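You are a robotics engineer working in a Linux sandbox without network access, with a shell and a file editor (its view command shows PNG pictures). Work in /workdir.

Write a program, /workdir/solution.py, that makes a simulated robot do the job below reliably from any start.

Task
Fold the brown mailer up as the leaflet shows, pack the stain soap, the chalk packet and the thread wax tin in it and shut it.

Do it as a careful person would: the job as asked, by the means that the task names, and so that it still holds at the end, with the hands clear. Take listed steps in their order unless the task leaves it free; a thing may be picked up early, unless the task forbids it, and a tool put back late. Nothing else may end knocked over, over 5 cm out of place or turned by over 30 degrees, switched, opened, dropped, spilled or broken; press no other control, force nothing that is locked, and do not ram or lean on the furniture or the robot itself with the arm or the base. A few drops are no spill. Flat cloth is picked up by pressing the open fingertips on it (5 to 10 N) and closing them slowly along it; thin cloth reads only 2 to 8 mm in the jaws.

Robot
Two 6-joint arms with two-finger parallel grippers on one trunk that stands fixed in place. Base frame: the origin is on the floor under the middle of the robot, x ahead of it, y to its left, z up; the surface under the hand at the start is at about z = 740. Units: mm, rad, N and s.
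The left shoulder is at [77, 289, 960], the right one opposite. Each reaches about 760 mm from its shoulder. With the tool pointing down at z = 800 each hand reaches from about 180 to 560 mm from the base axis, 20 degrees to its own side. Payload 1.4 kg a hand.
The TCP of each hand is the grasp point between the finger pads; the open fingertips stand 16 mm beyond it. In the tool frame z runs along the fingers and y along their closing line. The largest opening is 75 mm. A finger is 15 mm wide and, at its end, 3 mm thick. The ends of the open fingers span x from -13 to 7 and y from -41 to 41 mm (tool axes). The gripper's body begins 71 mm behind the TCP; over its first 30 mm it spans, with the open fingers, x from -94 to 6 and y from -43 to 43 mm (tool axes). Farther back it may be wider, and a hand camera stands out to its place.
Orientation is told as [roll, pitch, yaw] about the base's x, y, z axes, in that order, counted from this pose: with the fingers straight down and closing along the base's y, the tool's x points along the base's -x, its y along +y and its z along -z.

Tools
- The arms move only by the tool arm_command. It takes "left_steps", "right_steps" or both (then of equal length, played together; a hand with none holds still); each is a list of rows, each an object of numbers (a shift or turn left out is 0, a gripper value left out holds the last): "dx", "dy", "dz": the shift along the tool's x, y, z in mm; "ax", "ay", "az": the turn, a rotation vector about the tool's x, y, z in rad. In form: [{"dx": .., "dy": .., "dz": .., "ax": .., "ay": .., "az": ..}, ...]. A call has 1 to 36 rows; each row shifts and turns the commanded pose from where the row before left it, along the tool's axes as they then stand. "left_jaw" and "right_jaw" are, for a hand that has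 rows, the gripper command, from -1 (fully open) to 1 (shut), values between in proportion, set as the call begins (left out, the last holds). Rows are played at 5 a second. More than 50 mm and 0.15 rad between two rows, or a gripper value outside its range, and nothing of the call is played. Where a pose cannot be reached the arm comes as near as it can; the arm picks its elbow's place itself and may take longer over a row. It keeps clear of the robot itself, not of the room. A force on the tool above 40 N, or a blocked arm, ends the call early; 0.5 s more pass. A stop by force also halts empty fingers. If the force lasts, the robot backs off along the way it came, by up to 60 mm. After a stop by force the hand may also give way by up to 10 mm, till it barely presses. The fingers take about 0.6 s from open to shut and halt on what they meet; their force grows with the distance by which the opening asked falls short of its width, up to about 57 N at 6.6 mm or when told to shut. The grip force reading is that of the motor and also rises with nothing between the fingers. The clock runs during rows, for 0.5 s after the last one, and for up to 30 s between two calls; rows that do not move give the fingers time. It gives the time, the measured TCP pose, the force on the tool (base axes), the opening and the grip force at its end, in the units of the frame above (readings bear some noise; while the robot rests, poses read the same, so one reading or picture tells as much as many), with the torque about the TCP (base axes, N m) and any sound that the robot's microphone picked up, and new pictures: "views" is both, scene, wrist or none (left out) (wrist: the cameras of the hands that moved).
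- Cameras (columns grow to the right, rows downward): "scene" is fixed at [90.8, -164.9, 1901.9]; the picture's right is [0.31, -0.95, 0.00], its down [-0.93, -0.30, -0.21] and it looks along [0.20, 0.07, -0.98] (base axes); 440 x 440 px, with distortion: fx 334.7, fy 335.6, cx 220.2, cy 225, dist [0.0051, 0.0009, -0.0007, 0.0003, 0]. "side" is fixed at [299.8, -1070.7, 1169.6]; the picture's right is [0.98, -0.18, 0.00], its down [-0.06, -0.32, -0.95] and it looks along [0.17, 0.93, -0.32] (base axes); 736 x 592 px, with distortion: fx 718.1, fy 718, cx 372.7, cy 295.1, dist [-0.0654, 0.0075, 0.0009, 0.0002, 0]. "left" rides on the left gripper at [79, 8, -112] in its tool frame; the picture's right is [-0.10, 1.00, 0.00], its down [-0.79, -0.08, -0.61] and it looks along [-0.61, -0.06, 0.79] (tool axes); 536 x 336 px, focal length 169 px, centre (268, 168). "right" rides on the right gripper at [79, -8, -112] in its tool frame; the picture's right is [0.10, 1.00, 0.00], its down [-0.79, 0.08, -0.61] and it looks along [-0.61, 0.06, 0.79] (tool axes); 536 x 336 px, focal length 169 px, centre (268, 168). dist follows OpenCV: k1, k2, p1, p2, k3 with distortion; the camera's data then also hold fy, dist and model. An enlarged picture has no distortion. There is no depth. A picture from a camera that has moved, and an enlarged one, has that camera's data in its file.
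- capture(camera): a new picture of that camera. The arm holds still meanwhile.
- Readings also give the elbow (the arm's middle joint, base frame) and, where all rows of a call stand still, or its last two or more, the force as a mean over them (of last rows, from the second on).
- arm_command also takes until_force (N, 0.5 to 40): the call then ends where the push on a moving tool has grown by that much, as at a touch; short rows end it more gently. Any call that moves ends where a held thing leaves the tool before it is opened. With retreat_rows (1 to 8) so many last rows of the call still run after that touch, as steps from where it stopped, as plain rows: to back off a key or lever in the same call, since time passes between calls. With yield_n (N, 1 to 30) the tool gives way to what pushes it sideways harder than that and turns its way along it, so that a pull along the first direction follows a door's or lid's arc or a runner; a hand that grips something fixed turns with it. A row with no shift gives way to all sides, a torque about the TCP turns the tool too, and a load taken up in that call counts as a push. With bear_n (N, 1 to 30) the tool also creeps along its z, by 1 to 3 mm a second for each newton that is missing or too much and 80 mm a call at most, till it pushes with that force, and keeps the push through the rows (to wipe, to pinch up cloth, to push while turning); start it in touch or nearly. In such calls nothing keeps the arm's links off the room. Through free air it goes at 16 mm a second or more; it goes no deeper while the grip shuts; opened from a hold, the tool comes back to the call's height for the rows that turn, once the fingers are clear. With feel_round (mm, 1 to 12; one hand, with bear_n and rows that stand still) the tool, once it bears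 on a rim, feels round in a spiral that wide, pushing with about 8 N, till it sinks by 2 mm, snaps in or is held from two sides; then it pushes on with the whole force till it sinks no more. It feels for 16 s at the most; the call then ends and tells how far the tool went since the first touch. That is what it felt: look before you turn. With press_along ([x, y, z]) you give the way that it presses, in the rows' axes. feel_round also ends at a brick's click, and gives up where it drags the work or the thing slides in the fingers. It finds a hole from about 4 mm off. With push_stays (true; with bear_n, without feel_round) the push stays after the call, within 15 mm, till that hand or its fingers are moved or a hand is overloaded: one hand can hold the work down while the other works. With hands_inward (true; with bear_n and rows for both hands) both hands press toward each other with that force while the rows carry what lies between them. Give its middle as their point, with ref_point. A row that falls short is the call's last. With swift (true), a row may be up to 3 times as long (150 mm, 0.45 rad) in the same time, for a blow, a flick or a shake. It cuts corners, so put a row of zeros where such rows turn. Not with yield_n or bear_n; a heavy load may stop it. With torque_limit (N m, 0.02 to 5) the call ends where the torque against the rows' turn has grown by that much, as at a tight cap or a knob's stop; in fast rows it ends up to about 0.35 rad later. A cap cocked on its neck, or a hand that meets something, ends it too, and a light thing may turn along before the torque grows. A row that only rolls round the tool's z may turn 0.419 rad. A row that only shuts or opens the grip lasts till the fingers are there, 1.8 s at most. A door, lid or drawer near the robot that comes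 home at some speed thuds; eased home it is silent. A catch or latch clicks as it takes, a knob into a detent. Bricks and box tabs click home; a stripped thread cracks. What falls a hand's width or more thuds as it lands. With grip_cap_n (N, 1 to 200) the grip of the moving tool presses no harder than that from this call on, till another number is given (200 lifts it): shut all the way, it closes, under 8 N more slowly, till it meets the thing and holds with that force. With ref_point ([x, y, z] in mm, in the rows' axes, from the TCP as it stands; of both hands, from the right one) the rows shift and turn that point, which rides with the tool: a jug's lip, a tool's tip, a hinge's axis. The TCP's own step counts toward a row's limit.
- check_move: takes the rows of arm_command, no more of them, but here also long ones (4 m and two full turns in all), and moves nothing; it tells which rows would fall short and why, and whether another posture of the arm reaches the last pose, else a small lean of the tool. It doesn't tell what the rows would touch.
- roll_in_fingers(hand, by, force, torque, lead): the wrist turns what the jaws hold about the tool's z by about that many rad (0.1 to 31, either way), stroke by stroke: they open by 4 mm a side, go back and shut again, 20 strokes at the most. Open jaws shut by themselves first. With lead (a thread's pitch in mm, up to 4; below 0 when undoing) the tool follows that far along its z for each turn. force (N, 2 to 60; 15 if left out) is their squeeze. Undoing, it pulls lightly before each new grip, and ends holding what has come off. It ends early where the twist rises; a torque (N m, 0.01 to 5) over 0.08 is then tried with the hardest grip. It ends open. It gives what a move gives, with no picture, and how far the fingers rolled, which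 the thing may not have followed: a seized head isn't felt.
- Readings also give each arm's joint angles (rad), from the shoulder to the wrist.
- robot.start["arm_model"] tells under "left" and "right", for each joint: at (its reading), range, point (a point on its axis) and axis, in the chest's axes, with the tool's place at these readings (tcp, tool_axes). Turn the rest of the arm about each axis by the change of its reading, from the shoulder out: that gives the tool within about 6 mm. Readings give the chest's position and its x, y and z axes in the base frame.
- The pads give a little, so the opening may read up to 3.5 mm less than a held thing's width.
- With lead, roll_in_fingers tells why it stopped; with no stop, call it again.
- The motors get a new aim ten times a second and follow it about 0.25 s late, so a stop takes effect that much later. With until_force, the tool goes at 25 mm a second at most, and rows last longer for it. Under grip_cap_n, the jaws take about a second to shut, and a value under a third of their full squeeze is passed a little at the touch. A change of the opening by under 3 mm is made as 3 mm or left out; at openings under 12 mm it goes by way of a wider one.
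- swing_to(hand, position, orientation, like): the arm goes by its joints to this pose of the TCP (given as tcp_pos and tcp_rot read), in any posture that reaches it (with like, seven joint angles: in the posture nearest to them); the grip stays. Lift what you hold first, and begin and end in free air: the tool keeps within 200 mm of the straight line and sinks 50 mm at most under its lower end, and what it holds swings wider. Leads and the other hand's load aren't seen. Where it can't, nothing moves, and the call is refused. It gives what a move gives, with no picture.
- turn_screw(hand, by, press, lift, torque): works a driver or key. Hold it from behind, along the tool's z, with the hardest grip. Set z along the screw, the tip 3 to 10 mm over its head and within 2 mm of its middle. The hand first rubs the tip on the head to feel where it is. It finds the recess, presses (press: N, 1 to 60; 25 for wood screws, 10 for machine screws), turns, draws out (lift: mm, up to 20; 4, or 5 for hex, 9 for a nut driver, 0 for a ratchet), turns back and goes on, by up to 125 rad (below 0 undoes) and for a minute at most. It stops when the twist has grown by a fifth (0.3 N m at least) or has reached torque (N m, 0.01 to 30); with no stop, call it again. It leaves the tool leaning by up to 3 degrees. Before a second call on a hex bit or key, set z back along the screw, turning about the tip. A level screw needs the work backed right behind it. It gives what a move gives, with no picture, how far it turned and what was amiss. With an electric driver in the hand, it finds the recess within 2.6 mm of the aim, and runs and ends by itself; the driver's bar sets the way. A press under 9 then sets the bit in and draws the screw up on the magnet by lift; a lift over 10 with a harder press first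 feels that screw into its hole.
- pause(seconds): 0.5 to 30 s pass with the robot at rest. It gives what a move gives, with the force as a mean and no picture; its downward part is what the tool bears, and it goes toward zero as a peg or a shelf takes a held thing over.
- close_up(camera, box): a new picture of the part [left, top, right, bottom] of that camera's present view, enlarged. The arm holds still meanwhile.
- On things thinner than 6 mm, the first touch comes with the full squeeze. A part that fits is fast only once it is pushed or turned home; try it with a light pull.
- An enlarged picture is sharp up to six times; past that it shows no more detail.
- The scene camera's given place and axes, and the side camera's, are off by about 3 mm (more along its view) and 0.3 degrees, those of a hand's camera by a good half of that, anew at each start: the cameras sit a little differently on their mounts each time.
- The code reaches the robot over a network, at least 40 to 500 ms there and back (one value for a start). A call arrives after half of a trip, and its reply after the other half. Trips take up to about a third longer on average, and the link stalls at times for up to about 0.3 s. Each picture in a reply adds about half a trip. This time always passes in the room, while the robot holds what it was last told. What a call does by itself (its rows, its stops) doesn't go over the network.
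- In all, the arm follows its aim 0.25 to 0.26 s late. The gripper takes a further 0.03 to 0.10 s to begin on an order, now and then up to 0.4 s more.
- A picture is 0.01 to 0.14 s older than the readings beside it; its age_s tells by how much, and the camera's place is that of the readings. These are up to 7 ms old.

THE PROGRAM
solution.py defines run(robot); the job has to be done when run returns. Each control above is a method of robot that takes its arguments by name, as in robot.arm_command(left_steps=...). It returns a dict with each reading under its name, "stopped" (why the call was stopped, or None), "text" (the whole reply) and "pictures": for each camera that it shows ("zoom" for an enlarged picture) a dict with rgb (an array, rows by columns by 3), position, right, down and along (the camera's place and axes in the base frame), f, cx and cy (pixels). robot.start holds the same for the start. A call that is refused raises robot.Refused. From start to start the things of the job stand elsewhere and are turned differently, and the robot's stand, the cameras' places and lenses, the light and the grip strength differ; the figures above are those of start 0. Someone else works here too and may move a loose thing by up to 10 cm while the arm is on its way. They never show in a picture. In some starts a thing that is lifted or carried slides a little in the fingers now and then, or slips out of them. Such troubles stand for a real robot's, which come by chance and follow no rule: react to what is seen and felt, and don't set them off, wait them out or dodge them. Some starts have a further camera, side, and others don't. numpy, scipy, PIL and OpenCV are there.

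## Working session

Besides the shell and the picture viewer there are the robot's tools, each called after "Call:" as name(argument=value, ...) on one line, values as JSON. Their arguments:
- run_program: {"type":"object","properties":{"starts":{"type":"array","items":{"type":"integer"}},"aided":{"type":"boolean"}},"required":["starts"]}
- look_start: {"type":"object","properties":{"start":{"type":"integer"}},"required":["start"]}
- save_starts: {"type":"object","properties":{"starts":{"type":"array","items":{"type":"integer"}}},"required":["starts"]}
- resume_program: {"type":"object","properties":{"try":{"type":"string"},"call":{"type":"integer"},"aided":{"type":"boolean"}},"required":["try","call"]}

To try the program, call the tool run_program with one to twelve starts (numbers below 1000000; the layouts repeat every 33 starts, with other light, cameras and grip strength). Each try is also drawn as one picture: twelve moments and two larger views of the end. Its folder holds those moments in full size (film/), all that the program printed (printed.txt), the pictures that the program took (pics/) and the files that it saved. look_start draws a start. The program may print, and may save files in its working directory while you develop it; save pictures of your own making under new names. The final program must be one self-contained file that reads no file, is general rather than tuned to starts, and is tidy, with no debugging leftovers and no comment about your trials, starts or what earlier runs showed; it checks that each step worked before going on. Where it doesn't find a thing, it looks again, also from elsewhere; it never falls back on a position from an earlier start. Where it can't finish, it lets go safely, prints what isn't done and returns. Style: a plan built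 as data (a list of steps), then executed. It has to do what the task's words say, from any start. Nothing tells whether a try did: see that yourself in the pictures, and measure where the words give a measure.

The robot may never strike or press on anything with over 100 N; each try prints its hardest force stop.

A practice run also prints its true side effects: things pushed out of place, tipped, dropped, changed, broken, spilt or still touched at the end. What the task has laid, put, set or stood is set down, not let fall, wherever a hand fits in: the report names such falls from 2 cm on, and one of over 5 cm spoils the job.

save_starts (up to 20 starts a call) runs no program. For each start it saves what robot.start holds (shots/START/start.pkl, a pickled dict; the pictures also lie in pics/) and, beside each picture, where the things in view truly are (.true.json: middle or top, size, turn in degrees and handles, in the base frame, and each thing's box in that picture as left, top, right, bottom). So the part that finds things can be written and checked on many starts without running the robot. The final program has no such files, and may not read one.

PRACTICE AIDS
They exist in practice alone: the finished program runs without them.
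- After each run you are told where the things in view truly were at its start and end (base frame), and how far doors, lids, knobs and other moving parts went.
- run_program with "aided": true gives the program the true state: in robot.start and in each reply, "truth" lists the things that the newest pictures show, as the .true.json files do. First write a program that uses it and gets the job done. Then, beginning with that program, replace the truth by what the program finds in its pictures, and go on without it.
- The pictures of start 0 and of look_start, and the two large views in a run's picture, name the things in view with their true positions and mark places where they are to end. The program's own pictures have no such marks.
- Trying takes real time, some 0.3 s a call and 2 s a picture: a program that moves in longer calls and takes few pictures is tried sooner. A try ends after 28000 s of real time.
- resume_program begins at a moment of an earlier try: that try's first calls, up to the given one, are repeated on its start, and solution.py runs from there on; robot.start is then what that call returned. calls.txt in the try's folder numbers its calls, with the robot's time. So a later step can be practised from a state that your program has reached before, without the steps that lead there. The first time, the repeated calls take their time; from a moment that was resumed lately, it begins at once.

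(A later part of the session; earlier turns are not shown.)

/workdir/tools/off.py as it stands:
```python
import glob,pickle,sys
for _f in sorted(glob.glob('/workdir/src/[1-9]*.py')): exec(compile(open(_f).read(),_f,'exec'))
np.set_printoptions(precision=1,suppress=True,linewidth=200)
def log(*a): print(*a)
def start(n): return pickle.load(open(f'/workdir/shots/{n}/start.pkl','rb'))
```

```bash
cd /workdir && cat src/60_items.py src/80_plan.py src/90_run.py
```

```text
# ---- handling the things

GRASP_HEIGHT = 7
SEARCH_SIGHTS = [WATCH, ASIDE, (330, 330, 980, 0, 15, 0), (300, 130, 1000, -30, 15, -30), (300, 260, 960, -90, 0, 0),
                 (270, 340, 960, 100, 0, 0), (270, 500, 960, 100, 0, 0), (480, 380, 1000, 0, 25, 0)]


def spot_item(work, item):
    """Where a thing lies; if that is not known, look for it with all cameras, and with the hands moved about."""
    for sight, camera in product(SEARCH_SIGHTS, CAMERAS):
        if not work.places.get(item):
            work.park(sight)
            work.places[item] = work.table.search(work.body.view(camera), item)
    if not work.places[item]:
        raise Failed(f"the {item.name} is not to be seen")
    return work.places[item]


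def glance(work, hand, item, near, hidden=0):
    """Look for a thing near a pose through a hand's camera; so many mm of it may be hidden."""
    work.places[item] = find_item(work.body.view(hand), item, near.p[:2] - 160, near.p[:2] + 160, 16 + hidden)
    return work.places[item]


def neighbours(work, item):
    return [(i, pose) for i, pose in work.places.items() if pose and i != item]


def hand_for(pose):
    return "left" if pose.p[1] > 0 else "right"


def hover(grasp):
    return Waypoint(grasp.shifted(45 * Z - 55 * grasp.r[:, 2]))


def plan_grasp(work, item, pose, packing):
    """The grasp across a thing's width: at its packing lean, or at any lean and a little askew. None if there is none."""
    if packing and pose.p[0] < 270:
        return None
    hand = hand_for(pose)
    arm, outward = work.arms[hand], azimuth(from_shoulder(hand, pose.p))
    if item.length == item.width:
        choices = [(abs(off) / 3, outward + off, 0) for off in (0, 30, -30, 60, -60)]
    else:
        quarters = (0, 90, 180, 270) if item.length < 60 else (0, 180)
        choices = [(abs(wrap(pose.yaw + quarter - outward)) / 10 + abs(skew), pose.yaw + quarter + skew, skew)
                   for quarter, skew in product(quarters, (0,) if packing else (0, 10, -10, 18, -18))]
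    leans = [item.lean] if packing else [item.lean, -15, 0, 10, 20, 30, 41]
    for _, yaw, _, lean in sorted((cost + abs(lean - item.lean) / 8, yaw, skew, lean)
                                  for (cost, yaw, skew), lean in product(choices, leans)):
        grasp = Pose(pose.p + GRASP_HEIGHT * Z, facing(yaw, lean, yaw))
        fingers = grasp([(x, y, 0) for x in (-12, 6) for y in (-44, 44)])
        if all(gap_to(i, p, fingers).min() > 3 for i, p in neighbours(work, item)) \
                and min(arm.slack(grasp), arm.slack(hover(grasp).pose)) > 8:
            return grasp
    return None


def pick(work, item, packing):
    """Take a thing after a last look through the hand's camera.

    Returns the hand and its pose in the thing's frame, or None if the thing does not lie as it was thought to.
    """
    hand, planned = hand_for(work.places[item]), plan_grasp(work, item, work.places[item], packing)
    work.park(hands=[other(hand)])
    work.body.travel({hand: [hover(planned)]}, jaws={hand: 75}, rest=1)
    pose = glance(work, hand, item, planned)
    grasp = pose and plan_grasp(work, item, pose, packing)
    if not grasp or np.linalg.norm(planned.twist_to(grasp) / np.repeat((25, 0.6), 3)) > 1:
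        return None
    work.places[item] = None
    work.body.follow(hand, [Waypoint(grasp.shifted(up * Z - back * grasp.r[:, 2]))
                            for up, back in ((35, 20), (28, 5), (18, 0), (8, 0), (0, 0))])
    work.body.grip(hand, 0, rest=6, grip_cap_n=25)
    work.laden.add(hand)
    check_held(work, hand, item)
    return hand, Pose(GRASP_HEIGHT * Z, turn(Z, 90 - azimuth(grasp.r[:, 1])) @ grasp.r)


def check_held(work, hand, item):
    if not item.width - 6 < work.arms[hand].width < item.width + 20:
        work.laden.discard(hand)
        raise Failed(f"the {item.name} is not between the fingers")


def carry(work, hand, item, waypoints, step=25):
    """Take a held thing from waypoint to waypoint, giving the robot's beam a berth."""
    arm = work.arms[hand]
    for waypoint in waypoints:
        way = [next((p for p in (pose.shifted(x * X) for x in range(0, 91, 10)) if arm.slack(p) > 6), pose)
               for pose in between(arm.goal, [waypoint.pose], 50, 0.2)[:-1]]
        work.body.move({hand: [*map(Waypoint, way), waypoint]}, step)
        check_held(work, hand, item)


def drag(work, item, swept):
    """With the fingertips on its top, draw a thing that is too far off or too near for a grasp to where it can be taken."""
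    pose = work.places[item]
    hand = hand_for(pose)
    out = from_shoulder(hand, pose.p)
    pull, r = X, facing(0, np.interp(pose.p[0], (160, 190), (-24, -14)), 0)
    if np.linalg.norm(out) > 400:
        pull = -vec(*unit(out), 0)
        r = turn(np.cross(Z, pull), np.clip((np.linalg.norm(out) - 408) / 5, 20, 58)) @ facing(azimuth(out) - 90 * side(hand))
    start, way = pose.p + item.height * Z + 8 * pull, pose.p + np.outer(range(0, 121, 20), pull)
    for neighbour in [i for i, p in neighbours(work, item) if gap_to(i, p, way).min() < 55]:
        set_aside(work, neighbour, np.r_[swept, way + 25 * np.cross(pull, Z), way - 25 * np.cross(pull, Z)])
    work.places[item] = None
    work.park(hands=[other(hand)])
    work.body.travel({hand: [hover(Pose(start, r))]}, jaws={hand: 75}, rest=1)
    seen = glance(work, hand, item, pose)
    if seen and np.linalg.norm(seen.p - pose.p) < 25:
        start, work.places[item] = start + seen.p - pose.p, None
        work.body.follow(hand, [Waypoint(Pose(start + up * Z - back * r[:, 2], r)) for up, back in ((20, 20), (12, 5), (6, 0))],
                         jaws={hand: 0})
        work.body.move({hand: [Waypoint(Pose(start, r), -5 * Z), Waypoint(Pose(start + 120 * pull, r), 3 * pull - 5 * Z)]}, 8)
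        work.withdraw(hand, 60)


def swept_points(work):
    """Points of the table that the mailer will pass over or stand on."""
    first, second = raising_place(work.table), working_place(work.table)
    poses = plan_slide(work.table, work.box, first)[::2] + slide_path(first, second, second.yaw - first.yaw)[::2]
    fingers = [first([(40, -160, 0), (-10, 350, 0)]), second([(-300, -10, 0), (300, -10, 0)])]
    return np.concatenate(fingers + [pose(np.r_[BLANK_RIM[0][::5], PRESS_SPOTS[::4]]) for pose in poses + [first, second]])


def waiting_place(work, item, hand, grip, swept):
    """A free place for a thing, where the hand that holds it can put it down and later take it for packing."""
    spots = np.array([(x, -side(hand) * y, TABLE) for x, y in product(range(290, 620, 15), range(290, 560, 15))])
    gaps = [np.linalg.norm(spots[:, None] - swept, axis=-1).min(1) - 75, work.table.room(spots) - 130,
            work.table.inset(spots) - 50, spots[:, 0] - work.table.low[0] - 85]
    gaps += [np.linalg.norm(spots - pose.p, axis=1) - 105 for _, pose in neighbours(work, item)]
    merit = np.minimum(np.min(gaps, 0), 15) - np.abs(np.linalg.norm(from_shoulder(hand, spots), axis=1) - 350) / 30 \
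        - np.linalg.norm(spots - work.arms[hand].goal.p, axis=1) / 60
    for spot, askew in product(spots[np.argsort(-merit)[:60]], (0, 35, 60)):
        pose = on_table(*spot[:2], azimuth(from_shoulder(hand, spot)) + askew * side(hand))
        if work.arms[hand].slack((pose * grip).shifted((-15, 0, 28))) > 10 and plan_grasp(work, item, pose.shifted(-15 * X), True):
            return pose
    raise Failed(f"there is no free place for the {item.name}")


def set_aside(work, item, swept):
    """See to it that a thing lies clear of the swept points, where it can be taken for packing."""
    gap = 35
    for _ in range(7):
        pose = spot_item(work, item)
        if gap_to(item, pose, swept).min() > gap and plan_grasp(work, item, pose, True):
            return
        if plan_grasp(work, item, pose, False) is None:
            drag(work, item, swept)
        elif taken := pick(work, item, False):
            hand, grip = taken
            place = waiting_place(work, item, hand, grip, swept)
            down, held = Waypoint(place * grip), work.arms[hand].goal
            carry(work, hand, item, [Waypoint(held.shifted(24 * Z - 8 * held.r[:, 2])), down.shifted(28 * Z)])
            carry(work, hand, item, [down.shifted(6 * Z), Waypoint(down.pose, -3 * Z)], 6)
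            work.withdraw(hand, 70, 75)
            work.laden.clear()
            glance(work, hand, item, place)
            gap = 10
    raise Failed(f"the {item.name} does not get to a free place")


def clear_table(work):
    places = {item: spot_item(work, item) for item in ITEMS}
    swept = swept_points(work)
    for item in sorted(ITEMS, key=lambda i: np.linalg.norm(from_shoulder(hand_for(places[i]), places[i].p))):
        set_aside(work, item, swept)
    work.look()


def packed(work, item):
    return (np.abs(work.box.inverse()(spot_item(work, item).p)[:2]) < (85, 50)).all()


def pack(work, item):
    """Set a thing on the mailer's floor; next to a side wall it goes down on its inner edge first."""
    if packed(work, item):
        return
    for _ in range(4):
        set_aside(work, item, work.box(cuboid((-100, -60, 0), (100, 60, 0))))
        if taken := pick(work, item, True):
            break
    else:
        raise Failed(f"the {item.name} is not where a hand can take it")
    hand, grip = taken
    s, held = side(hand), work.arms[hand].goal
    flat = Pose((*item.spot, CARD), turn(Z, 90))
    down = Waypoint(work.box * hinge(flat.p + np.sign(item.roll) * item.width / 2 * X, Y, item.roll) * flat * grip)
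    beside = Waypoint(work.box * Pose((215 * s, -45, 95), flat.r) * grip)
    above = Waypoint(work.box * Pose((item.spot[0], min(item.spot[1], -15), 95), flat.r) * grip)
    carry(work, hand, item, [Waypoint(held.shifted(24 * Z)), beside, above, down.shifted(80 * Z)])
    work.body.follow(hand, [down.shifted(h * Z) for h in (65, 50, 36, 26, 14, 5)])
    check_held(work, hand, item)
    work.body.move({hand: [Waypoint(down.pose, -3 * Z)]}, 3, rest=1)
    work.body.move({hand: [down]})
    work.body.grip(hand, work.arms[hand].width + 11, grip_cap_n=200)
    work.laden.clear()
    work.body.move({hand: [down.shifted(25 * Z), down.shifted(90 * Z)]}, 15)
    work.body.grip(hand, 75)
    glance(work, hand, item, down.pose, 22)
    work.body.move({hand: [above, beside]}, 15)
    work.look()
    if not packed(work, item):
        raise Failed(f"the {item.name} is not in the mailer")


# ---------------------------------------------------------------- the plan
# `angles` are the ranges in which creases must be seen after a step; `ready` sees to the mailer's place before it.

Step = namedtuple("Step", "name action arguments angles ready", defaults=((), {}, None))
FLAT, RAISED, UPRIGHT, BENT, SQUARE = (-5, 8), (42, 102), (68, 102), (70, 115), (85, 103)
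EARS = {h: {f"{h} back ear": EAR_IN, f"{h} front ear": EAR_IN} for h in HANDS}
ROLLED = {h: {f"{h} outer": SQUARE, f"{h} top": BENT, f"{h} inner": BENT, **EARS[h]} for h in HANDS}

PLAN = [
    Step("find the blank", survey),
    *[Step(f"calibrate the {h} arm", calibrate, (h, SIGHTS)) for h in HANDS],
    Step("clear the table round the blank", clear_table),
    Step("slide the blank within reach", slide_blank),
    *[Step(f"refine the {h} arm's calibration", calibrate, (h, CLOSE_SIGHTS), {}, place_askew) for h in HANDS],
    Step("crease the back wall", crease_back, (), {"floor": RAISED, "back": RAISED, "front": (-5, 70)}, place_askew),
    Step("crease the front wall", crease_front, (), {"floor": FLAT, "front": RAISED}),
    Step("fold the front wall up", fold_front, (), {"front": UPRIGHT}, place_askew),
    Step("fold the back wall up", fold_back, (), {"back": UPRIGHT, "lid": (-30, 45)}, place_askew),
    *[Step(f"fold the {h} ears in", fold_ears, (h,), EARS[h], place_square) for h in ("right", "left")],
    *[Step(f"roll the {h} side wall in", roll_side, (h,), ROLLED[h], place_square) for h in ("right", "left")],
    *[Step(f"pack the {item.name}", pack, (item,), {}, place_square) for item in ITEMS],
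    *[Step(f"fold the {h} wing", fold_wing, (h,), {f"{h} wing": SQUARE}, place_square) for h in ("right", "left")],
    Step("fold the tuck and shut the lid", shut_lid, ("right",), {"lid": SQUARE, "tuck": BENT}, place_square),
]


def amiss(work, step):
    """Look at the mailer; what is not as the step asks."""
    work.look(*step.angles)
    faults = [f"the {name} stands at {work.shape[name]:.0f} degrees" for name, (low, high) in step.angles.items()
              if not low <= work.shape[name] <= high]
    return faults + [f"the {h} tabs are not home" for h in HANDS if f"{h} inner" in step.angles and h not in work.latched]


def attempt(work, step):
    """Carry out one step and check it, beginning it anew after a trouble. Returns whether it was done."""
    for again in range(6):
        try:
            if again and work.table and not amiss(work, step) and step.angles:
                return True
            if step.ready:
                step.ready(work)
            step.action(work, *step.arguments)
            if step.angles and (faults := amiss(work, step)):
                raise Failed(" and ".join(faults))
            return True
        except (Failed, work.body.robot.Refused) as trouble:
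            print(f"Trouble at '{step.name}': {trouble}.")
            work.let_go()
    return False


def run(robot):
    work = Work(robot)
    for index, step in enumerate(PLAN):
        if not attempt(work, step):
            print("Not done:", "; ".join(step.name for step in PLAN[index:]))
            return
    print("The mailer is folded, packed and shut.")
```

```bash
cd /workdir && cat src/70_fold.py
```

```text
# ---- folding. A crease keeps about six tenths of the angle that it is bent to, so each is bent well beyond its aim.

def crease_back(work):
    """Hold the back wall down and tip the floor up. On this long lever a fingertip's friction is enough to start it."""
    body, hand, x, finger, first = work.body, "right", 42, vec(0, -28, 0), work.shape["back"]

    def steep(floor):
        return pointing(0, 7 - floor / 4, -X)

    def edge(floor, across, inward, off=0):
        angles = {"floor": floor, "front": min(floor / 3, 5)}
        return work.against("front", (x, -131 - off, 0), angles, steep(floor), finger, across, inward)

    def face(floor, across=0, inward=0, depth=24):
        lean, = along(floor, [(20, 30), (100, 55)])
        bend = np.radians(min(floor + lean - 85, 0))
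        spot = (x, depth * np.cos(bend) - 130.5, depth * np.sin(bend))
        return work.against("front", spot, {"floor": floor, "front": min(floor / 3, 6)}, pointing(0, lean, -X), finger, across, inward)

    work.hold("left", (-20, 88), pointing(25, -38, -X), 15)
    body.travel({hand: [face(first, depth=-20).shifted(70 * Z)]}, jaws={hand: 56})
    if first < 6 and work.catch(hand, (x, -130.5), Y, steep(0), finger):
        body.move({hand: [edge(0, -4, 7), edge(1, 0, 7), edge(4, 0.7, 7), edge(12, 1.4, 6.5), edge(30, 1.6, 6)]}, 8)
        body.move({hand: [edge(30, 0, 1), edge(15, 0, 0, 5), edge(3, 0, 0, 15)]}, 12)
    body.move({hand: [face(first - 2, depth=depth).shifted(3.5 * Z) for depth in (-20, 0, 24)] + [face(first + 7, 0.5, 2)]}, 6)
    body.move({hand: [face(a, 1.6, 0.5) for a in spaced(first + 10, 108, 7)]}, 15)
    body.robot.pause(seconds=15)
    body.move({hand: [face(a) for a in range(102, 41, -6)] + [face(42, depth=-30).shifted(20 * Z)]})
    work.shape.update(floor=58, back=58)
    work.withdraw("left")


def crease_front(work):
    """Pinch the front wall in the air and turn it upright, so that the table bends the floor towards it."""
    if work.shape["floor"] + work.shape["front"] < 35:
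        crease_back(work)
        work.look()
    body, hand, floor, first = work.body, "right", work.shape["floor"], work.shape["front"]

    def pinch(floor, front, back=0, force=0):
        r = turn(X, 90 - floor - front) @ pointing(32, 0, -X)
        return work.tip(work.panel("front", {"floor": floor, "front": front})((48, -104, 1.5)) - back * r[:, 2], r, force=-force * Z)

    body.travel({hand: [pinch(floor, first, 80)]}, jaws={hand: 60})
    body.follow(hand, [pinch(floor, first, back) for back in (45, 15, 0)], 15)
    work.pinch(hand, "front wall")
    body.move({hand: [pinch(floor * (1 - t), first + (85 - first) * t, force=7 * t) for t in spaced(0, 1, 0.1)]
               + [pinch(0, 104, force=7)]}, 10)
    body.robot.pause(seconds=5)
    body.move({hand: [pinch(0, 60, force=2)]}, 10)
    work.shape.update(floor=0, front=58)
    work.withdraw(hand, 70, 50)


def fold_front(work):
    """Bend the raised front wall far over."""
    body, hand, finger, first = work.body, "right", vec(0, -20, 0), work.shape["front"]

    def face(angle, across=0, inward=0, off=0):
        r = pointing(-8, np.interp(angle, (45, 85), (40, 25)), -X)
        return work.against("front", (42, -116, -off), {"front": angle}, r, finger, across, inward)

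    start = face(first, off=14)
    work.hold("left", (-12, 16), pointing(14, -25, -X), 18)
    body.travel({hand: [start.shifted(-70 * start.pose.r[:, 2])]}, jaws={hand: 40})
    body.follow(hand, [start, face(first, off=4)] + [face(a, min(4.3, (a - first) / 8), 1.5) for a in spaced(first + 8, 148, 10)], 8)
    body.robot.pause(seconds=15)
    body.move({hand: [face(a) for a in range(140, 59, -10)]}, 10)
    work.shape["front"] = 83
    for h in (hand, "left"):
        work.withdraw(h)


def fold_back(work):
    """Bend the raised back wall far over. The fingertips begin on the lid and slide down to the wall, so as not to bend the lid."""
    body, hand, first, lid = work.body, "left", work.shape["back"], work.shape["lid"]

    def face(back, across=0, inward=0, off=2, height=36):
        r = pointing(*along(back + lid, [(60, 46, -56), (150, 24, -22)]), -X)
        angles = {"back": back, "lid": lid + max(height, 0) * across / 18}
        return work.against("lid" if height > 0 else "back", (20, 130 + height, -off), angles, r, across=across, inward=inward)

    work.hold("right", (218, 0), pointing(0, 40, -Y), 15)
    body.travel({hand: [work.tip((-160, 320, 190), pointing(40, -20, -X)), work.tip((-10, 250, 110), pointing(50, -48, -X))]},
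                jaws={hand: 0})
    body.move({hand: [face(first - 10, off=25, height=45), face(first - 5, off=8)]}, 30)
    body.move({hand: [face(a, np.interp(a - first, (0, 40), (0.5, 2.7)), 1) for a in spaced(first, 110, 10)]}, 10)
    body.follow(hand, [face(a, across, 1.5, height=height) for a, across, height in
                       ((118, 2.8, 24), (127, 3.2, 12), (135, 3.8, 2), (142, 4.4, -4), (147, 5, -5))])
    body.robot.pause(seconds=15)
    body.move({hand: [face(a, height=np.interp(a, (100, 150), (36, -5))) for a in range(140, 69, -10)]
               + [face(70, off=30, height=40), work.tip((-30, 230, 140), pointing(45, -38, -X))]}, 20)
    work.shape["back"] = 85
    body.travel({hand: [work.tip((-200, 260, 200), pointing(25, -5, -X))]})
    work.withdraw("right")


def shift_mailer(work, goal):
    """Take the mailer by its front wall and slide it to a place, unless it stands there."""
    if close_to(work.box, goal, 25, 8):
        return
    body, path, first = work.body, slide_path(work.box, goal, wrap(goal.yaw - work.box.yaw)), work.shape["front"]
    for front, lean, hand in product((np.clip(87, first, first + 15), first, first + 18), (12, 25, 38, 0, -15), HANDS):
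        s = side(hand)
        spot = work.panel("front", {"front": (first + front) / 2})((45 * s, -100, 1.5))
        grip = Pose(spot, turn(X, 90 - front) @ pointing(lean, 0, -X))
        over = grip * Pose(-90 * Z)
        gate = natural(hand, work.box((205 * s, -20, 215)))
        way_in = [gate] * int(work.where(hand)[1] > -40) + [work.box * over]
        way_out = goal * Pose((170 * s, -85, 150), grip.r)
        if min(map(work.arms[hand].slack, way_in + [box * grip for box in path[::3]] + [goal * over, way_out])) > 5:
            break
    else:
        raise Failed("the mailer's front wall is out of reach")
    work.park(ASIDE, [other(hand)])
    body.travel({hand: map(Waypoint, way_in)}, jaws={hand: 50})
    body.follow(hand, [Waypoint(work.box * grip * Pose(-back * Z)) for back in (45, 15, 0)], 15)
    work.pinch(hand, "front wall", rest=5, grip_cap_n=25)
    body.move({hand: [Waypoint(box * grip, -2 * Z) for box in path]}, 12)
    work.box = goal
    work.withdraw(hand, 70, 44)
    body.move({hand: [Waypoint(way_out)]})
    work.look()
    if not close_to(work.box, goal, 22, 6):
        raise Failed("the mailer has not come to its place")


def place_askew(work):
    goal = raising_place(work.table)
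    if work.shape["front"] > RAISED[0]:
        shift_mailer(work, goal)
    elif work.shape["floor"] < FLAT[1] and not close_to(work.box, goal, 25, 8):
        slide_blank(work)


def place_square(work):
    if not work.latched or work.shape["lid"] < 20:
        shift_mailer(work, working_place(work.table))


EAR_IN = (79, 104)
# an ear's angle, and the hand's lean and camera for it
EAR_HANDS = {"back": [(-6, -48, -2, -80), (35, -48, 15, -105), (80, -46, 32, -130), (145, -45, 40, -150)],
             "front": [(-6, -28, 24, -160), (35, -30, 22, -165), (80, -35, 12, -160), (145, -42, 2, -168)]}


def fold_ear(work, hand, wall):
    """Sweep an ear in, pushing low down so that its wall is not tipped."""
    body, s, name = work.body, side(hand), f"{hand} {wall} ear"
    spot = (144 * s, 75.5) if wall == "back" else (147 * s, -75.5)

    def face(angle, across=0, off=6):
        return work.against(name, (*spot, -off), {name: angle}, leaning(hand, *along(angle, EAR_HANDS[wall])), across=across)

    first = work.shape[name]
    start = face(first, off=20)
    body.move({hand: [start.shifted(work.box.r @ (50 * s, 0, 25))]}, 40, jaws={hand: 0})
    body.follow(hand, [start, face(first, off=13), face(first, 0.3)]
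                + [face(a, np.interp(a, (40, 110), (1.2, 1.6))) for a in spaced(first + 12, 150, 10.5)])
    body.robot.pause(seconds=6)
    end = face(75, off=22)
    body.move({hand: [face(a) for a in range(150, 79, -10)] + [end, end.shifted(-50 * end.pose.r[:, 2])]}, 15)
    work.shape[name] = 89


def fold_ears(work, hand):
    s, holder = side(hand), other(hand)
    gates = {"back": work.tip((260 * s, -20, 120), leaning(hand, -40, 0)),
             "front": work.tip((200 * s, -90, 120), leaning(hand, -25, 22, -150))}
    walls = [wall for wall in gates if work.shape[f"{hand} {wall} ear"] < EAR_IN[0]]
    if not walls:
        return
    if holder in work.latched:
        work.pinch_front(holder, 19)
    else:
        work.hold(holder, (-155 * s, -10), leaning(hand, 31, 7, -60))
    for wall in walls:
        work.body.travel({hand: [gates[wall]]}, jaws={hand: 0})
        fold_ear(work, hand, wall)
    work.body.travel({hand: [work.tip((260 * s, -20, 140), leaning(hand, -31, 7, -120))]})
    work.withdraw(holder, opening=44 * (holder in work.latched))


def stand_back_wall(work, hand):
    """Stand the back wall upright by pressing one of its ears down. Returns the way out again."""
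    body, s, slant, first = work.body, side(hand), leaning(hand, -22, 28, -170), work.shape["back"]

    def ear(back, force=0, above=0):
        return work.tip(work.panel(f"{hand} back ear", {"back": back})((141 * s, 121 + above, 1.5)), slant, force=-force * Z)

    gate = work.tip((190 * s, -20, 130), slant)
    body.travel({hand: [gate, ear(first, above=35)]}, jaws={hand: 0})
    body.follow(hand, [ear(first, above=20), ear(first, above=10)])
    body.move({hand: [ear(first)] + [ear(92, force) for force in range(1, 15)]}, 1.5, rest=1)
    work.shape["back"] = 87
    return {hand: [ear(90), ear(90, above=25), gate]}


def curl_flap(work, hand):
    """Lift a side flap by its edge, get the fingertips under it and raise it till it arches over the ears."""
    body, s = work.body, side(hand)
    finger, steep, low = vec(0, -20 * s, 0), leaning(hand, -10, 3), leaning(hand, -38, 5)

    def flap(outer, curl):
        return {f"{hand} outer": outer, f"{hand} top": curl / 2, f"{hand} inner": curl / 2}

    def edge(outer, curl, across, inward, off=0):
        return work.against(f"{hand} inner", (s * (246 + off), -8, 0), flap(outer, curl), steep, finger, across, inward)

    def face(outer, curl, opening):
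        x, y, *lean = along(outer + curl, [(30, 234, -10, -38, 7), (60, 229, -10, -36, 15), (130, 222, 12, -42, 42)])
        return work.against(f"{hand} inner", (x * s, y, outer / 10 - 12), flap(outer, curl), leaning(hand, *lean),
                            (0, s * opening / 2, 0), 1.4)

    body.travel({hand: [work.tip((270 * s, -8, 70), steep, finger)]}, jaws={hand: 40})
    if work.panel(f"{hand} inner")((246 * s, 0, 0))[2] < 15 and work.catch(hand, (246 * s, -8), -s * X, steep, finger):
        body.move({hand: [edge(0, 0, -4, 8), edge(0, 0, -1, 8)]})
        body.move({hand: [edge(*row) for row in ((1, 2, 0.5, 7), (3, 6, 1, 7), (6, 12, 1.3, 6.5), (9, 22, 1.5, 6),
                                                 (11, 35, 1.5, 5.5), (12, 50, 1.5, 5))]}, 4)
        body.move({hand: [edge(12, 50, 0, 1.5), edge(7, 36, 0, 0.5, 3), edge(3, 22, 0, 0, 10), edge(0, 15, 0, 0, 25)]}, 10)
    body.move({hand: [work.tip((275 * s, -10, 17), low)]}, 15, jaws={hand: 0})
    body.follow(hand, [work.tip((255 * s, -10, 9), low), work.tip((238 * s, -10, 9), low, force=-s * X)])
    for row in ((8, 22, 0), (18, 28, 0), (30, 33, 15), (45, 36, 32), (60, 38, 48), (75, 40, 60)):
        body.follow(hand, [face(*row)], jaws={hand: row[2]})


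# the inner fingertip's place, the opening, the hand's lean and its push while it rolls a flap down
ROLL = [(77, 108, 60, -48, 1), (66, 105, 60, -43, 2), (59, 98, 60, -34, 3), (55, 88, 59, -27, 4), (54, 74, 57, -21, 4.5),
        (57, 59, 52, -16, 4.5), (63, 46, 45, -10, 3.5), (64, 34, 44, -4, 2), (66, 27, 41, -2, 2)]


def roll_side(work, hand):
    """Curl a side flap over the ears, squeeze it shut low down and press its tabs home with the palm.

    The tabs go home only while the back wall stands between about 85 and 91 degrees. Till one side is latched, the other
    hand therefore takes that wall slowly through this range while the palm presses.
    """
    body, s, arm, helper = work.body, side(hand), work.arms[hand], other(hand)

    def astride(x, z, opening, lean=0, force=0):
        return work.tip((s * x, 15, z), leaning(hand, lean, 43), (0, s * opening / 2, 0), -force * Z)

    def palm(force):
        return work.tip((100 * s, -47, 76), leaning(hand, 0, 43), (6, 0, -87), -force * Z)

    def squeeze():
        body.move({hand: [astride(78, 27, 28)]}, jaws={hand: 28}, rest=2)
        body.move({hand: [astride(94, 23, 9)]}, 6, jaws={hand: 0}, rest=5)
        if not 6 < arm.width < 12:
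            raise Failed(f"the {hand} side wall does not fold shut")
        body.move({hand: [Waypoint(arm.pose(), -4 * Z)]}, 3, rest=1)

    def press(opening):
        body.grip(hand, opening, rest=5)
        body.move({hand: [palm(6), palm(19)]}, 6, rest=8)

    raised = work.shape[f"{hand} outer"] > 30
    if not raised:
        fold_ears(work, hand)
    if not work.latched:
        body.move(stand_back_wall(work, helper))
    work.pinch_front(helper, 19)
    if raised:
        body.travel({hand: [astride(220, 150, 60, -45), astride(200, 88, 60, -56)]}, jaws={hand: 60})
        body.follow(hand, [astride(x, z, 60, -56) for x, z in ((178, 86), (156, 87), (136, 91), (116, 97), (96, 103))])
    else:
        curl_flap(work, hand)
    work.shape.update({f"{hand} outer": 50, f"{hand} top": 30, f"{hand} inner": 45})
    body.clicks = 0
    for row in ROLL:
        body.follow(hand, [astride(*row)], jaws={hand: row[2]})
        if np.linalg.norm(arm.pose().p - arm.goal.p) > 24:
            raise Failed(f"the {hand} side flap has jammed between the fingers")
    body.move({helper: [work.on_front(helper, 87, 9)]})
    squeeze()
    work.withdraw(helper, 60, 44)
    for opening in (9.6, 10.2, 9.2, 10.6, 9.8):
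        press(opening)
        way_out = None if body.clicks or work.latched else stand_back_wall(work, helper)
        if not body.clicks:
            body.move({hand: [palm(2)]})
            squeeze()
            press(opening)
        body.move({hand: [palm(2)]})
        if way_out:
            body.move(way_out)
        if body.clicks:
            work.latched.add(hand)
            body.move({hand: [palm(20)]}, jaws={hand: 14}, rest=12)
            break
    else:
        work.pinch_front(helper, 12)
        for row in ROLL[::-1]:
            body.move({hand: [astride(*row[:4])]}, 10, jaws={hand: row[2]})
        body.move({hand: [astride(150, 130, 60, -45)]}, 10)
        raise Failed(f"the {hand} side wall's tabs have not clicked home")
    work.withdraw(hand, 80, 44)


def hold_lid(work, hand, lid):
    """Pinch the lid across the tuck's crease, set it at an angle and press the mailer on the table by it."""
    body, s, first = work.body, side(hand), work.shape["lid"]

    def at(angle, back=0, force=0):
        pose = work.panel("lid", {"lid": angle})
        r = turn(X, max(angle, 2)) @ leaning(hand, -42, 0, 0)
        return work.tip(pose((s * (45 + back), 240 + back, 1.5)), r, force=-force * Z)

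    away = at(lid, 70).shifted(work.box.r @ (60 * s, -20, 0))
    body.travel({hand: [away, at(first, 68)]}, jaws={hand: 75})
    body.follow(hand, [at(first, back) for back in (55, 25, 0)], 15)
    body.move({hand: [at(lid)]}, 4, jaws={hand: 0})
    work.pinch(hand, "lid")
    body.move({hand: [at(lid, force=8)]})
    return {hand: [at(lid - 5, 68), away]}


def fold_wing(work, hand):
    """Sweep a wing in with shut fingertips, then pinch it against the lid."""
    body, s, name, lid = work.body, side(hand), f"{hand} wing", 6

    def face(angle, opening=0, force=0, off=2):
        r = pointing(-55 * s, np.interp(angle, (0, 60, 130), (6, 4, -2)), Z)
        finger = (0, -np.sign(r[1, 1]) * opening / 2, 0)
        return work.against(name, (136 * s, 202.6, -off), {name: angle, "lid": lid}, r, finger, force)

    first, gate = work.shape[name], work.tip((230 * s, 0, 170), pointing(-45 * s, 5, Z))
    start = face(first, off=22)
    way_out = hold_lid(work, other(hand), lid)
    body.travel({hand: [gate, start.shifted(work.box.r @ (50 * s, 0, 10))]}, jaws={hand: 0})
    body.follow(hand, [start, face(first, off=10), face(first, 0, 1)] + [face(a, 0, 2.5) for a in spaced(first, 75, 15)[1:]])
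    for opening in (20, 40, 58):
        body.move({hand: [face(75, opening, 2.5)]}, jaws={hand: opening})
    for angle, opening in ((90, 56), (105, 50), (120, 42), (135, 35), (150, 27)):
        body.follow(hand, [face(angle, opening, 2.5 * np.sin(np.radians(angle)))], jaws={hand: opening})
    body.move({hand: [face(166, 12, off=0)]}, jaws={hand: 12}, rest=5)
    for angle, opening in ((150, 30), (130, 44), (105, 58)):
        body.move({hand: [face(angle, opening, off=4)]}, jaws={hand: opening})
    end = face(85, 58, off=10)
    body.move({hand: [end, end.shifted(work.box.r @ (70 * s, -10, 20))]})
    work.shape.update({name: 92, "lid": 2})
    body.travel({hand: [gate]})
    body.move({other(hand): [Waypoint(work.arms[other(hand)].goal)]})
    body.grip(other(hand), 60)
    body.move(way_out)


def hold_side(work, hand):
    """Press the mailer on the table by the top of a side wall, clear of the lid's way."""
    s, r, top = side(hand), leaning(hand, -36, 5), vec(100.5 * side(hand), 0, 72)
    work.body.travel({hand: [work.tip((220 * s, -30, 170), r), work.tip(top + (25 * s, 0, 45), r)]}, jaws={hand: 0})
    for _ in range(3):
        work.body.follow(hand, [work.tip(top + height * Z, r) for height in (25, 14, 6)])
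        work.body.move({hand: [work.tip(top, r), work.tip(top, r, force=(-2.5 * s, 0, -18))]}, 5, rest=2)
        slip = work.where(hand) - top
        if slip[2] > -9:
            return
        work.withdraw(hand, 30)
        top[0] -= 4 * np.sign(slip[0])
    raise Failed(f"the {hand} hand slips off the side wall")


def fold_tuck(work, hand):
    """Pinch the tuck from above and turn it to a right angle."""
    body, first = work.body, work.shape["lid"]

    def pinch(lid, tuck, height=30, torque=0):
        pose = work.panel("tuck", {"lid": lid, "tuck": tuck})
        way = work.tip(pose((45 * side(hand), 250 + height, 1.5)), pose.r @ turn(X, -90) @ leaning(hand, -15, 0, 0))
        return Waypoint(way.pose, torque=work.box.r @ X * torque)

    astride = [pinch(first, 30, height).shifted(work.box.r @ (0, 12, 5)) for height in (100, 80, 55, 32)]
    body.travel({hand: astride[:1]})
    body.follow(hand, astride[1:])
    body.move({hand: [pinch(first, 30)]}, jaws={hand: 0})
    work.pinch(hand, "tuck")
    body.move({hand: [pinch(np.interp(t, (30, 100), (first, -20)), t, torque=250) for t in range(40, 101, 10)]})
    body.move({hand: [pinch(np.interp(t, (50, 100), (first, -20)), t) for t in range(100, 49, -10)]})
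    body.grip(hand, 40)
    body.move({hand: [pinch(first, 50, 60), pinch(first, 50, 95)]})
    work.shape.update(lid=max(first, -2), tuck=42)


# the lid's and the tuck's angles on the tuck's way inside the front wall
TUCK_IN = [(2, 50), (5, 62), (9, 74), (14, 84), (20, 92), (26, 99),
           (28, 100), (34, 105), (40, 110), (47, 114), (54, 117), (59, 117), (64, 116), (68, 113)]


def shut_lid(work, hand):
    """Bring the lid down by its tuck, steer the tuck inside the front wall with a finger each side of its crease, and press."""
    body, depth = work.body, 39
    hold_side(work, other(hand))
    body.travel({hand: [work.tip((200 * side(hand), -10, 250), leaning(hand, -20, 35, -60))]}, jaws={hand: 70})
    if work.shape["tuck"] < 30:
        fold_tuck(work, hand)
    first, bent = work.shape["lid"], work.shape["tuck"] + 6

    def push(lid, tuck, force=True, depth=depth, off=1, lean=None):
        pose = work.panel("tuck", {"lid": lid, "tuck": tuck})
        across, bend = force * np.interp(tuck, (50, 100), (0, 240)) / depth, np.radians(tuck)
        down = (force * np.interp(lid - first, (-8, 30), (30, 210)) - across * (depth + 119 * np.cos(bend))) / (119 * np.sin(bend))
        return work.tip(pose((0, 250 + depth, -off)), leaning(hand, -15, lean or 23, 0), (0, 31 * side(hand), 0),
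                        pose.r @ (0, max(down, -0.6 * across), across))

    def cage(lid, tuck):
        flap, cover = (work.panel(name, {"lid": lid, "tuck": tuck}) for name in ("tuck", "lid"))
        r = leaning(hand, -12, np.interp(lid, (26, 47, 68), (14, 22, 34)), 0)
        point, normal, closing = flap((0, 250 + depth, 0)), cover.r[:, 2], -side(hand) * r[:, 1]
        opening = (cover((0, 200, 0)) - point) @ normal / (closing @ normal)
        lever = cover.inverse()(point + opening * closing)[1] - 130.6
        force = 200 / depth * (flap.r[:, 2] - normal * 119 * np.cos(np.radians(tuck)) / lever)
        return work.tip(point, r, (0, side(hand) * opening / 2, 0), force), opening

    def top(lid, opening, lean, force):
        return work.against("lid", (0, 217, 0), {"lid": lid}, leaning(hand, -12, lean, 0), (0, -side(hand) * opening / 2, 0), force)

    if first < 66:
        body.travel({hand: [push(first, bent, False, 80, 16 + first, 38)]}, jaws={hand: 60})
        body.follow(hand, [push(first, bent, False, *row) for row in ((60, 16, 33), (depth, 13, 26), (depth, 5))]
                    + [push(max(lid, first + lid / 8), max(tuck, bent)) for lid, tuck in TUCK_IN[:6]])
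        for waypoint, opening in [cage(lid, tuck) for lid, tuck in TUCK_IN[6:] if lid > first + 3]:
            body.follow(hand, [waypoint], jaws={hand: opening})
        for row in ((69, 44, 30, 3.5), (70, 54, 22, 3.5), (71, 66, 20, 4)):
            body.move({hand: [top(*row)]}, jaws={hand: row[1]})
    else:
        body.travel({hand: [top(first, 66, 20, 0).shifted(50 * Z)]}, jaws={hand: 66})
    body.follow(hand, [top(lid, 66, 20, 4.5) for lid in (76, 81, 86, 90)])
    body.move({hand: [top(90, 66, 20, 10)]}, rest=3)
    work.shape.update(lid=90, tuck=90)
    for h in (hand, other(hand)):
        work.withdraw(h, 70)
```

```bash
cd /workdir && cat build.py; cat lg.sh; cat tools/looks.py; ls runs/122_start34 | head -120; ls exp
```

```text
#!/usr/bin/env python3
"""build.py EXPERIMENT [CHECKPOINT.pkl ...]: assemble a development solution.py; build.py final: the program itself"""
import sys,glob,base64,zlib,pickle,os
src=''.join(open(f).read() for f in sorted(glob.glob('src/[1-9]*.py')))
states=[]
for path in sys.argv[2:]:
    if '/' not in path: run,step=path.split(':'); path=f'runs/{run}/ck_{step}.pkl'
    raw=open(path,'rb').read(); n=pickle.loads(raw)[0]
    t=[float(l.split()[1]) for l in open(os.path.dirname(path)+'/calls.txt') if l.split()[0]==str(n)][0]
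    states.append((t,base64.b64encode(zlib.compress(raw)).decode()))
    print('try',path.split('/')[-2],'call',n,'time',t)
out=src if sys.argv[1]=='final' else src+open('exp/dev.py').read()+f'\nSTATES={states!r}\nSOURCE={src!r}\n'+open(f'exp/{sys.argv[1]}.py').read()
compile(out,'solution.py','exec'); open('solution.py','w').write(out)
#!/bin/bash
# lg.sh [run]: the newest log, shortened
cd /workdir; R=${1:-$(ls -dt runs/*/ | head -1)}; echo $R; sed -E -e 's/\| box/|/' -e 's/tilt 0 //' -e 's/ felt.*w / w /' -e 's/the commanded pose is now the measured one//' -e 's/ [LR][fb]e=(89|9[01])( |\([0-9]*\) )/ /g;s/ [LR][fb]e=(89|9[01]) / /g' -e 's/ [LR](outer|top|inner)=(8[6-9]|9[0-4])(\([0-9]*\))?//g' -e "${TIPS:-/^ *[0-9]* [a-z_]*:[0-9]* [lr] tip /d}" -e '/stopped in row [0-9]* \(.* hand\): the held thing left the tool; .\]/{/heard/!d}' ${NOITEM:+-e 's/ soap\(.*//'} $R/log.txt | cut -c1-${W:-190} | tail -${N:-100}
import sys,time; sys.path.insert(0,'/workdir/tools')
import off; from off import *
def views_of(d):
    out=[]
    for v in d['views']:
        x=View.__new__(View); x.rgb=cv2.imdecode(v['png'],1); x.focal,x.centre,x.dist,x.pose=v['focal'],v['centre'],v['dist'],Pose(v['p'],v['r'])
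        x.smooth=cv2.GaussianBlur(x.rgb.astype(np.float32),(0,0),0.7); out.append(x)
    return out
def load(pattern):
    for f in sorted(glob.glob(pattern)):
        d=pickle.load(open(f,'rb'))
        if d.get('before') is not None: yield f,d
def draw(views,box,angles,path):
    ims=[]
    for v in views:
        im=v.rgb[:,:,::-1].copy()
        for n,p in panel_poses(box,angles).items(): cv2.polylines(im,[np.round(v.project(corners(n,p,1.5))*8).astype(np.int32)],True,(0,0,255),1,cv2.LINE_AA,3)
        ims.append(cv2.resize(im,(im.shape[1]*400//im.shape[0],400)))
    cv2.imwrite(path,np.hstack(ims))
calls.txt
ck_calibrate_l_5.pkl
ck_calibrate_l_7.pkl
ck_calibrate_r_5.pkl
ck_calibrate_r_7.pkl
ck_clear_table.pkl
ck_crease_back.pkl
ck_crease_front.pkl
ck_fold_back.pkl
ck_fold_ears_l.pkl
ck_fold_ears_r.pkl
ck_fold_front.pkl
ck_pack_packet.pkl
ck_pack_soap.pkl
ck_pack_tin.pkl
ck_pack_tin_1.pkl
ck_pack_tin_2.pkl
ck_pack_tin_3.pkl
ck_pack_tin_4.pkl
ck_pack_tin_5.pkl
ck_pack_tin_6.pkl
ck_roll_side_l.pkl
ck_roll_side_r.pkl
ck_slide_blank.pkl
ck_survey.pkl
film
film.png
log.txt
look_0023.pkl
look_0041.pkl
look_0043.pkl
look_0057.pkl
look_0061.pkl
look_0075.pkl
look_0079.pkl
look_0093.pkl
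look_0097.pkl
look_0105.pkl
look_0113.pkl
look_0121.pkl
look_0130.pkl
look_0138.pkl
look_0146.pkl
look_0155.pkl
look_0164.pkl
look_0184.pkl
look_0202.pkl
look_0228.pkl
look_0249.pkl
look_0267.pkl
look_0323.pkl
look_0379.pkl
look_0436.pkl
look_0488.pkl
look_0490.pkl
look_0512.pkl
look_0519.pkl
look_0521.pkl
look_0543.pkl
look_0550.pkl
look_0552.pkl
look_0574.pkl
look_0584.pkl
look_0595.pkl
look_0606.pkl
look_0617.pkl
look_0628.pkl
look_0639.pkl
pics
printed.txt
s000_calibrate_l_7.jpg
s001_calibrate_r_7.jpg
s002_clear_table.jpg
s003_slide_blank.jpg
s004_slide_blank.jpg
s005_slide_blank.jpg
s006_slide_blank.jpg
s007_slide_blank.jpg
s008_slide_blank.jpg
s009_calibrate_l_5.jpg
s010_calibrate_r_5.jpg
s011_hold.jpg
s012_crease_back.jpg
s013_hold.jpg
s014_crease_front.jpg
s015_hold.jpg
s016_fold_front.jpg
s017_hold.jpg
s018_fold_back.jpg
s019_fold_ears_r.jpg
s020_hold.jpg
s021_hold.jpg
s022_fold_ears_r.jpg
s023_hold.jpg
s024_hold.jpg
s025_fold_ears_l.jpg
s026_roll_side_r.jpg
s027_roll_side_l.jpg
s028_pack_soap.jpg
s029_pack_packet.jpg
s030_pack_tin.jpg
s031_trouble.jpg
s032_trouble.jpg
s033_pack_tin.jpg
s034_trouble.jpg
s035_trouble.jpg
s036_pack_tin.jpg
s037_trouble.jpg
s038_trouble.jpg
s039_pack_tin.jpg
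s040_trouble.jpg
s041_trouble.jpg
s042_pack_tin.jpg
s043_trouble.jpg
s044_trouble.jpg
s045_pack_tin.jpg
s046_trouble.jpg
s047_trouble.jpg
solution.py
all.py
dev.py
fed.py
t1.py
t2.py
trac.py
```

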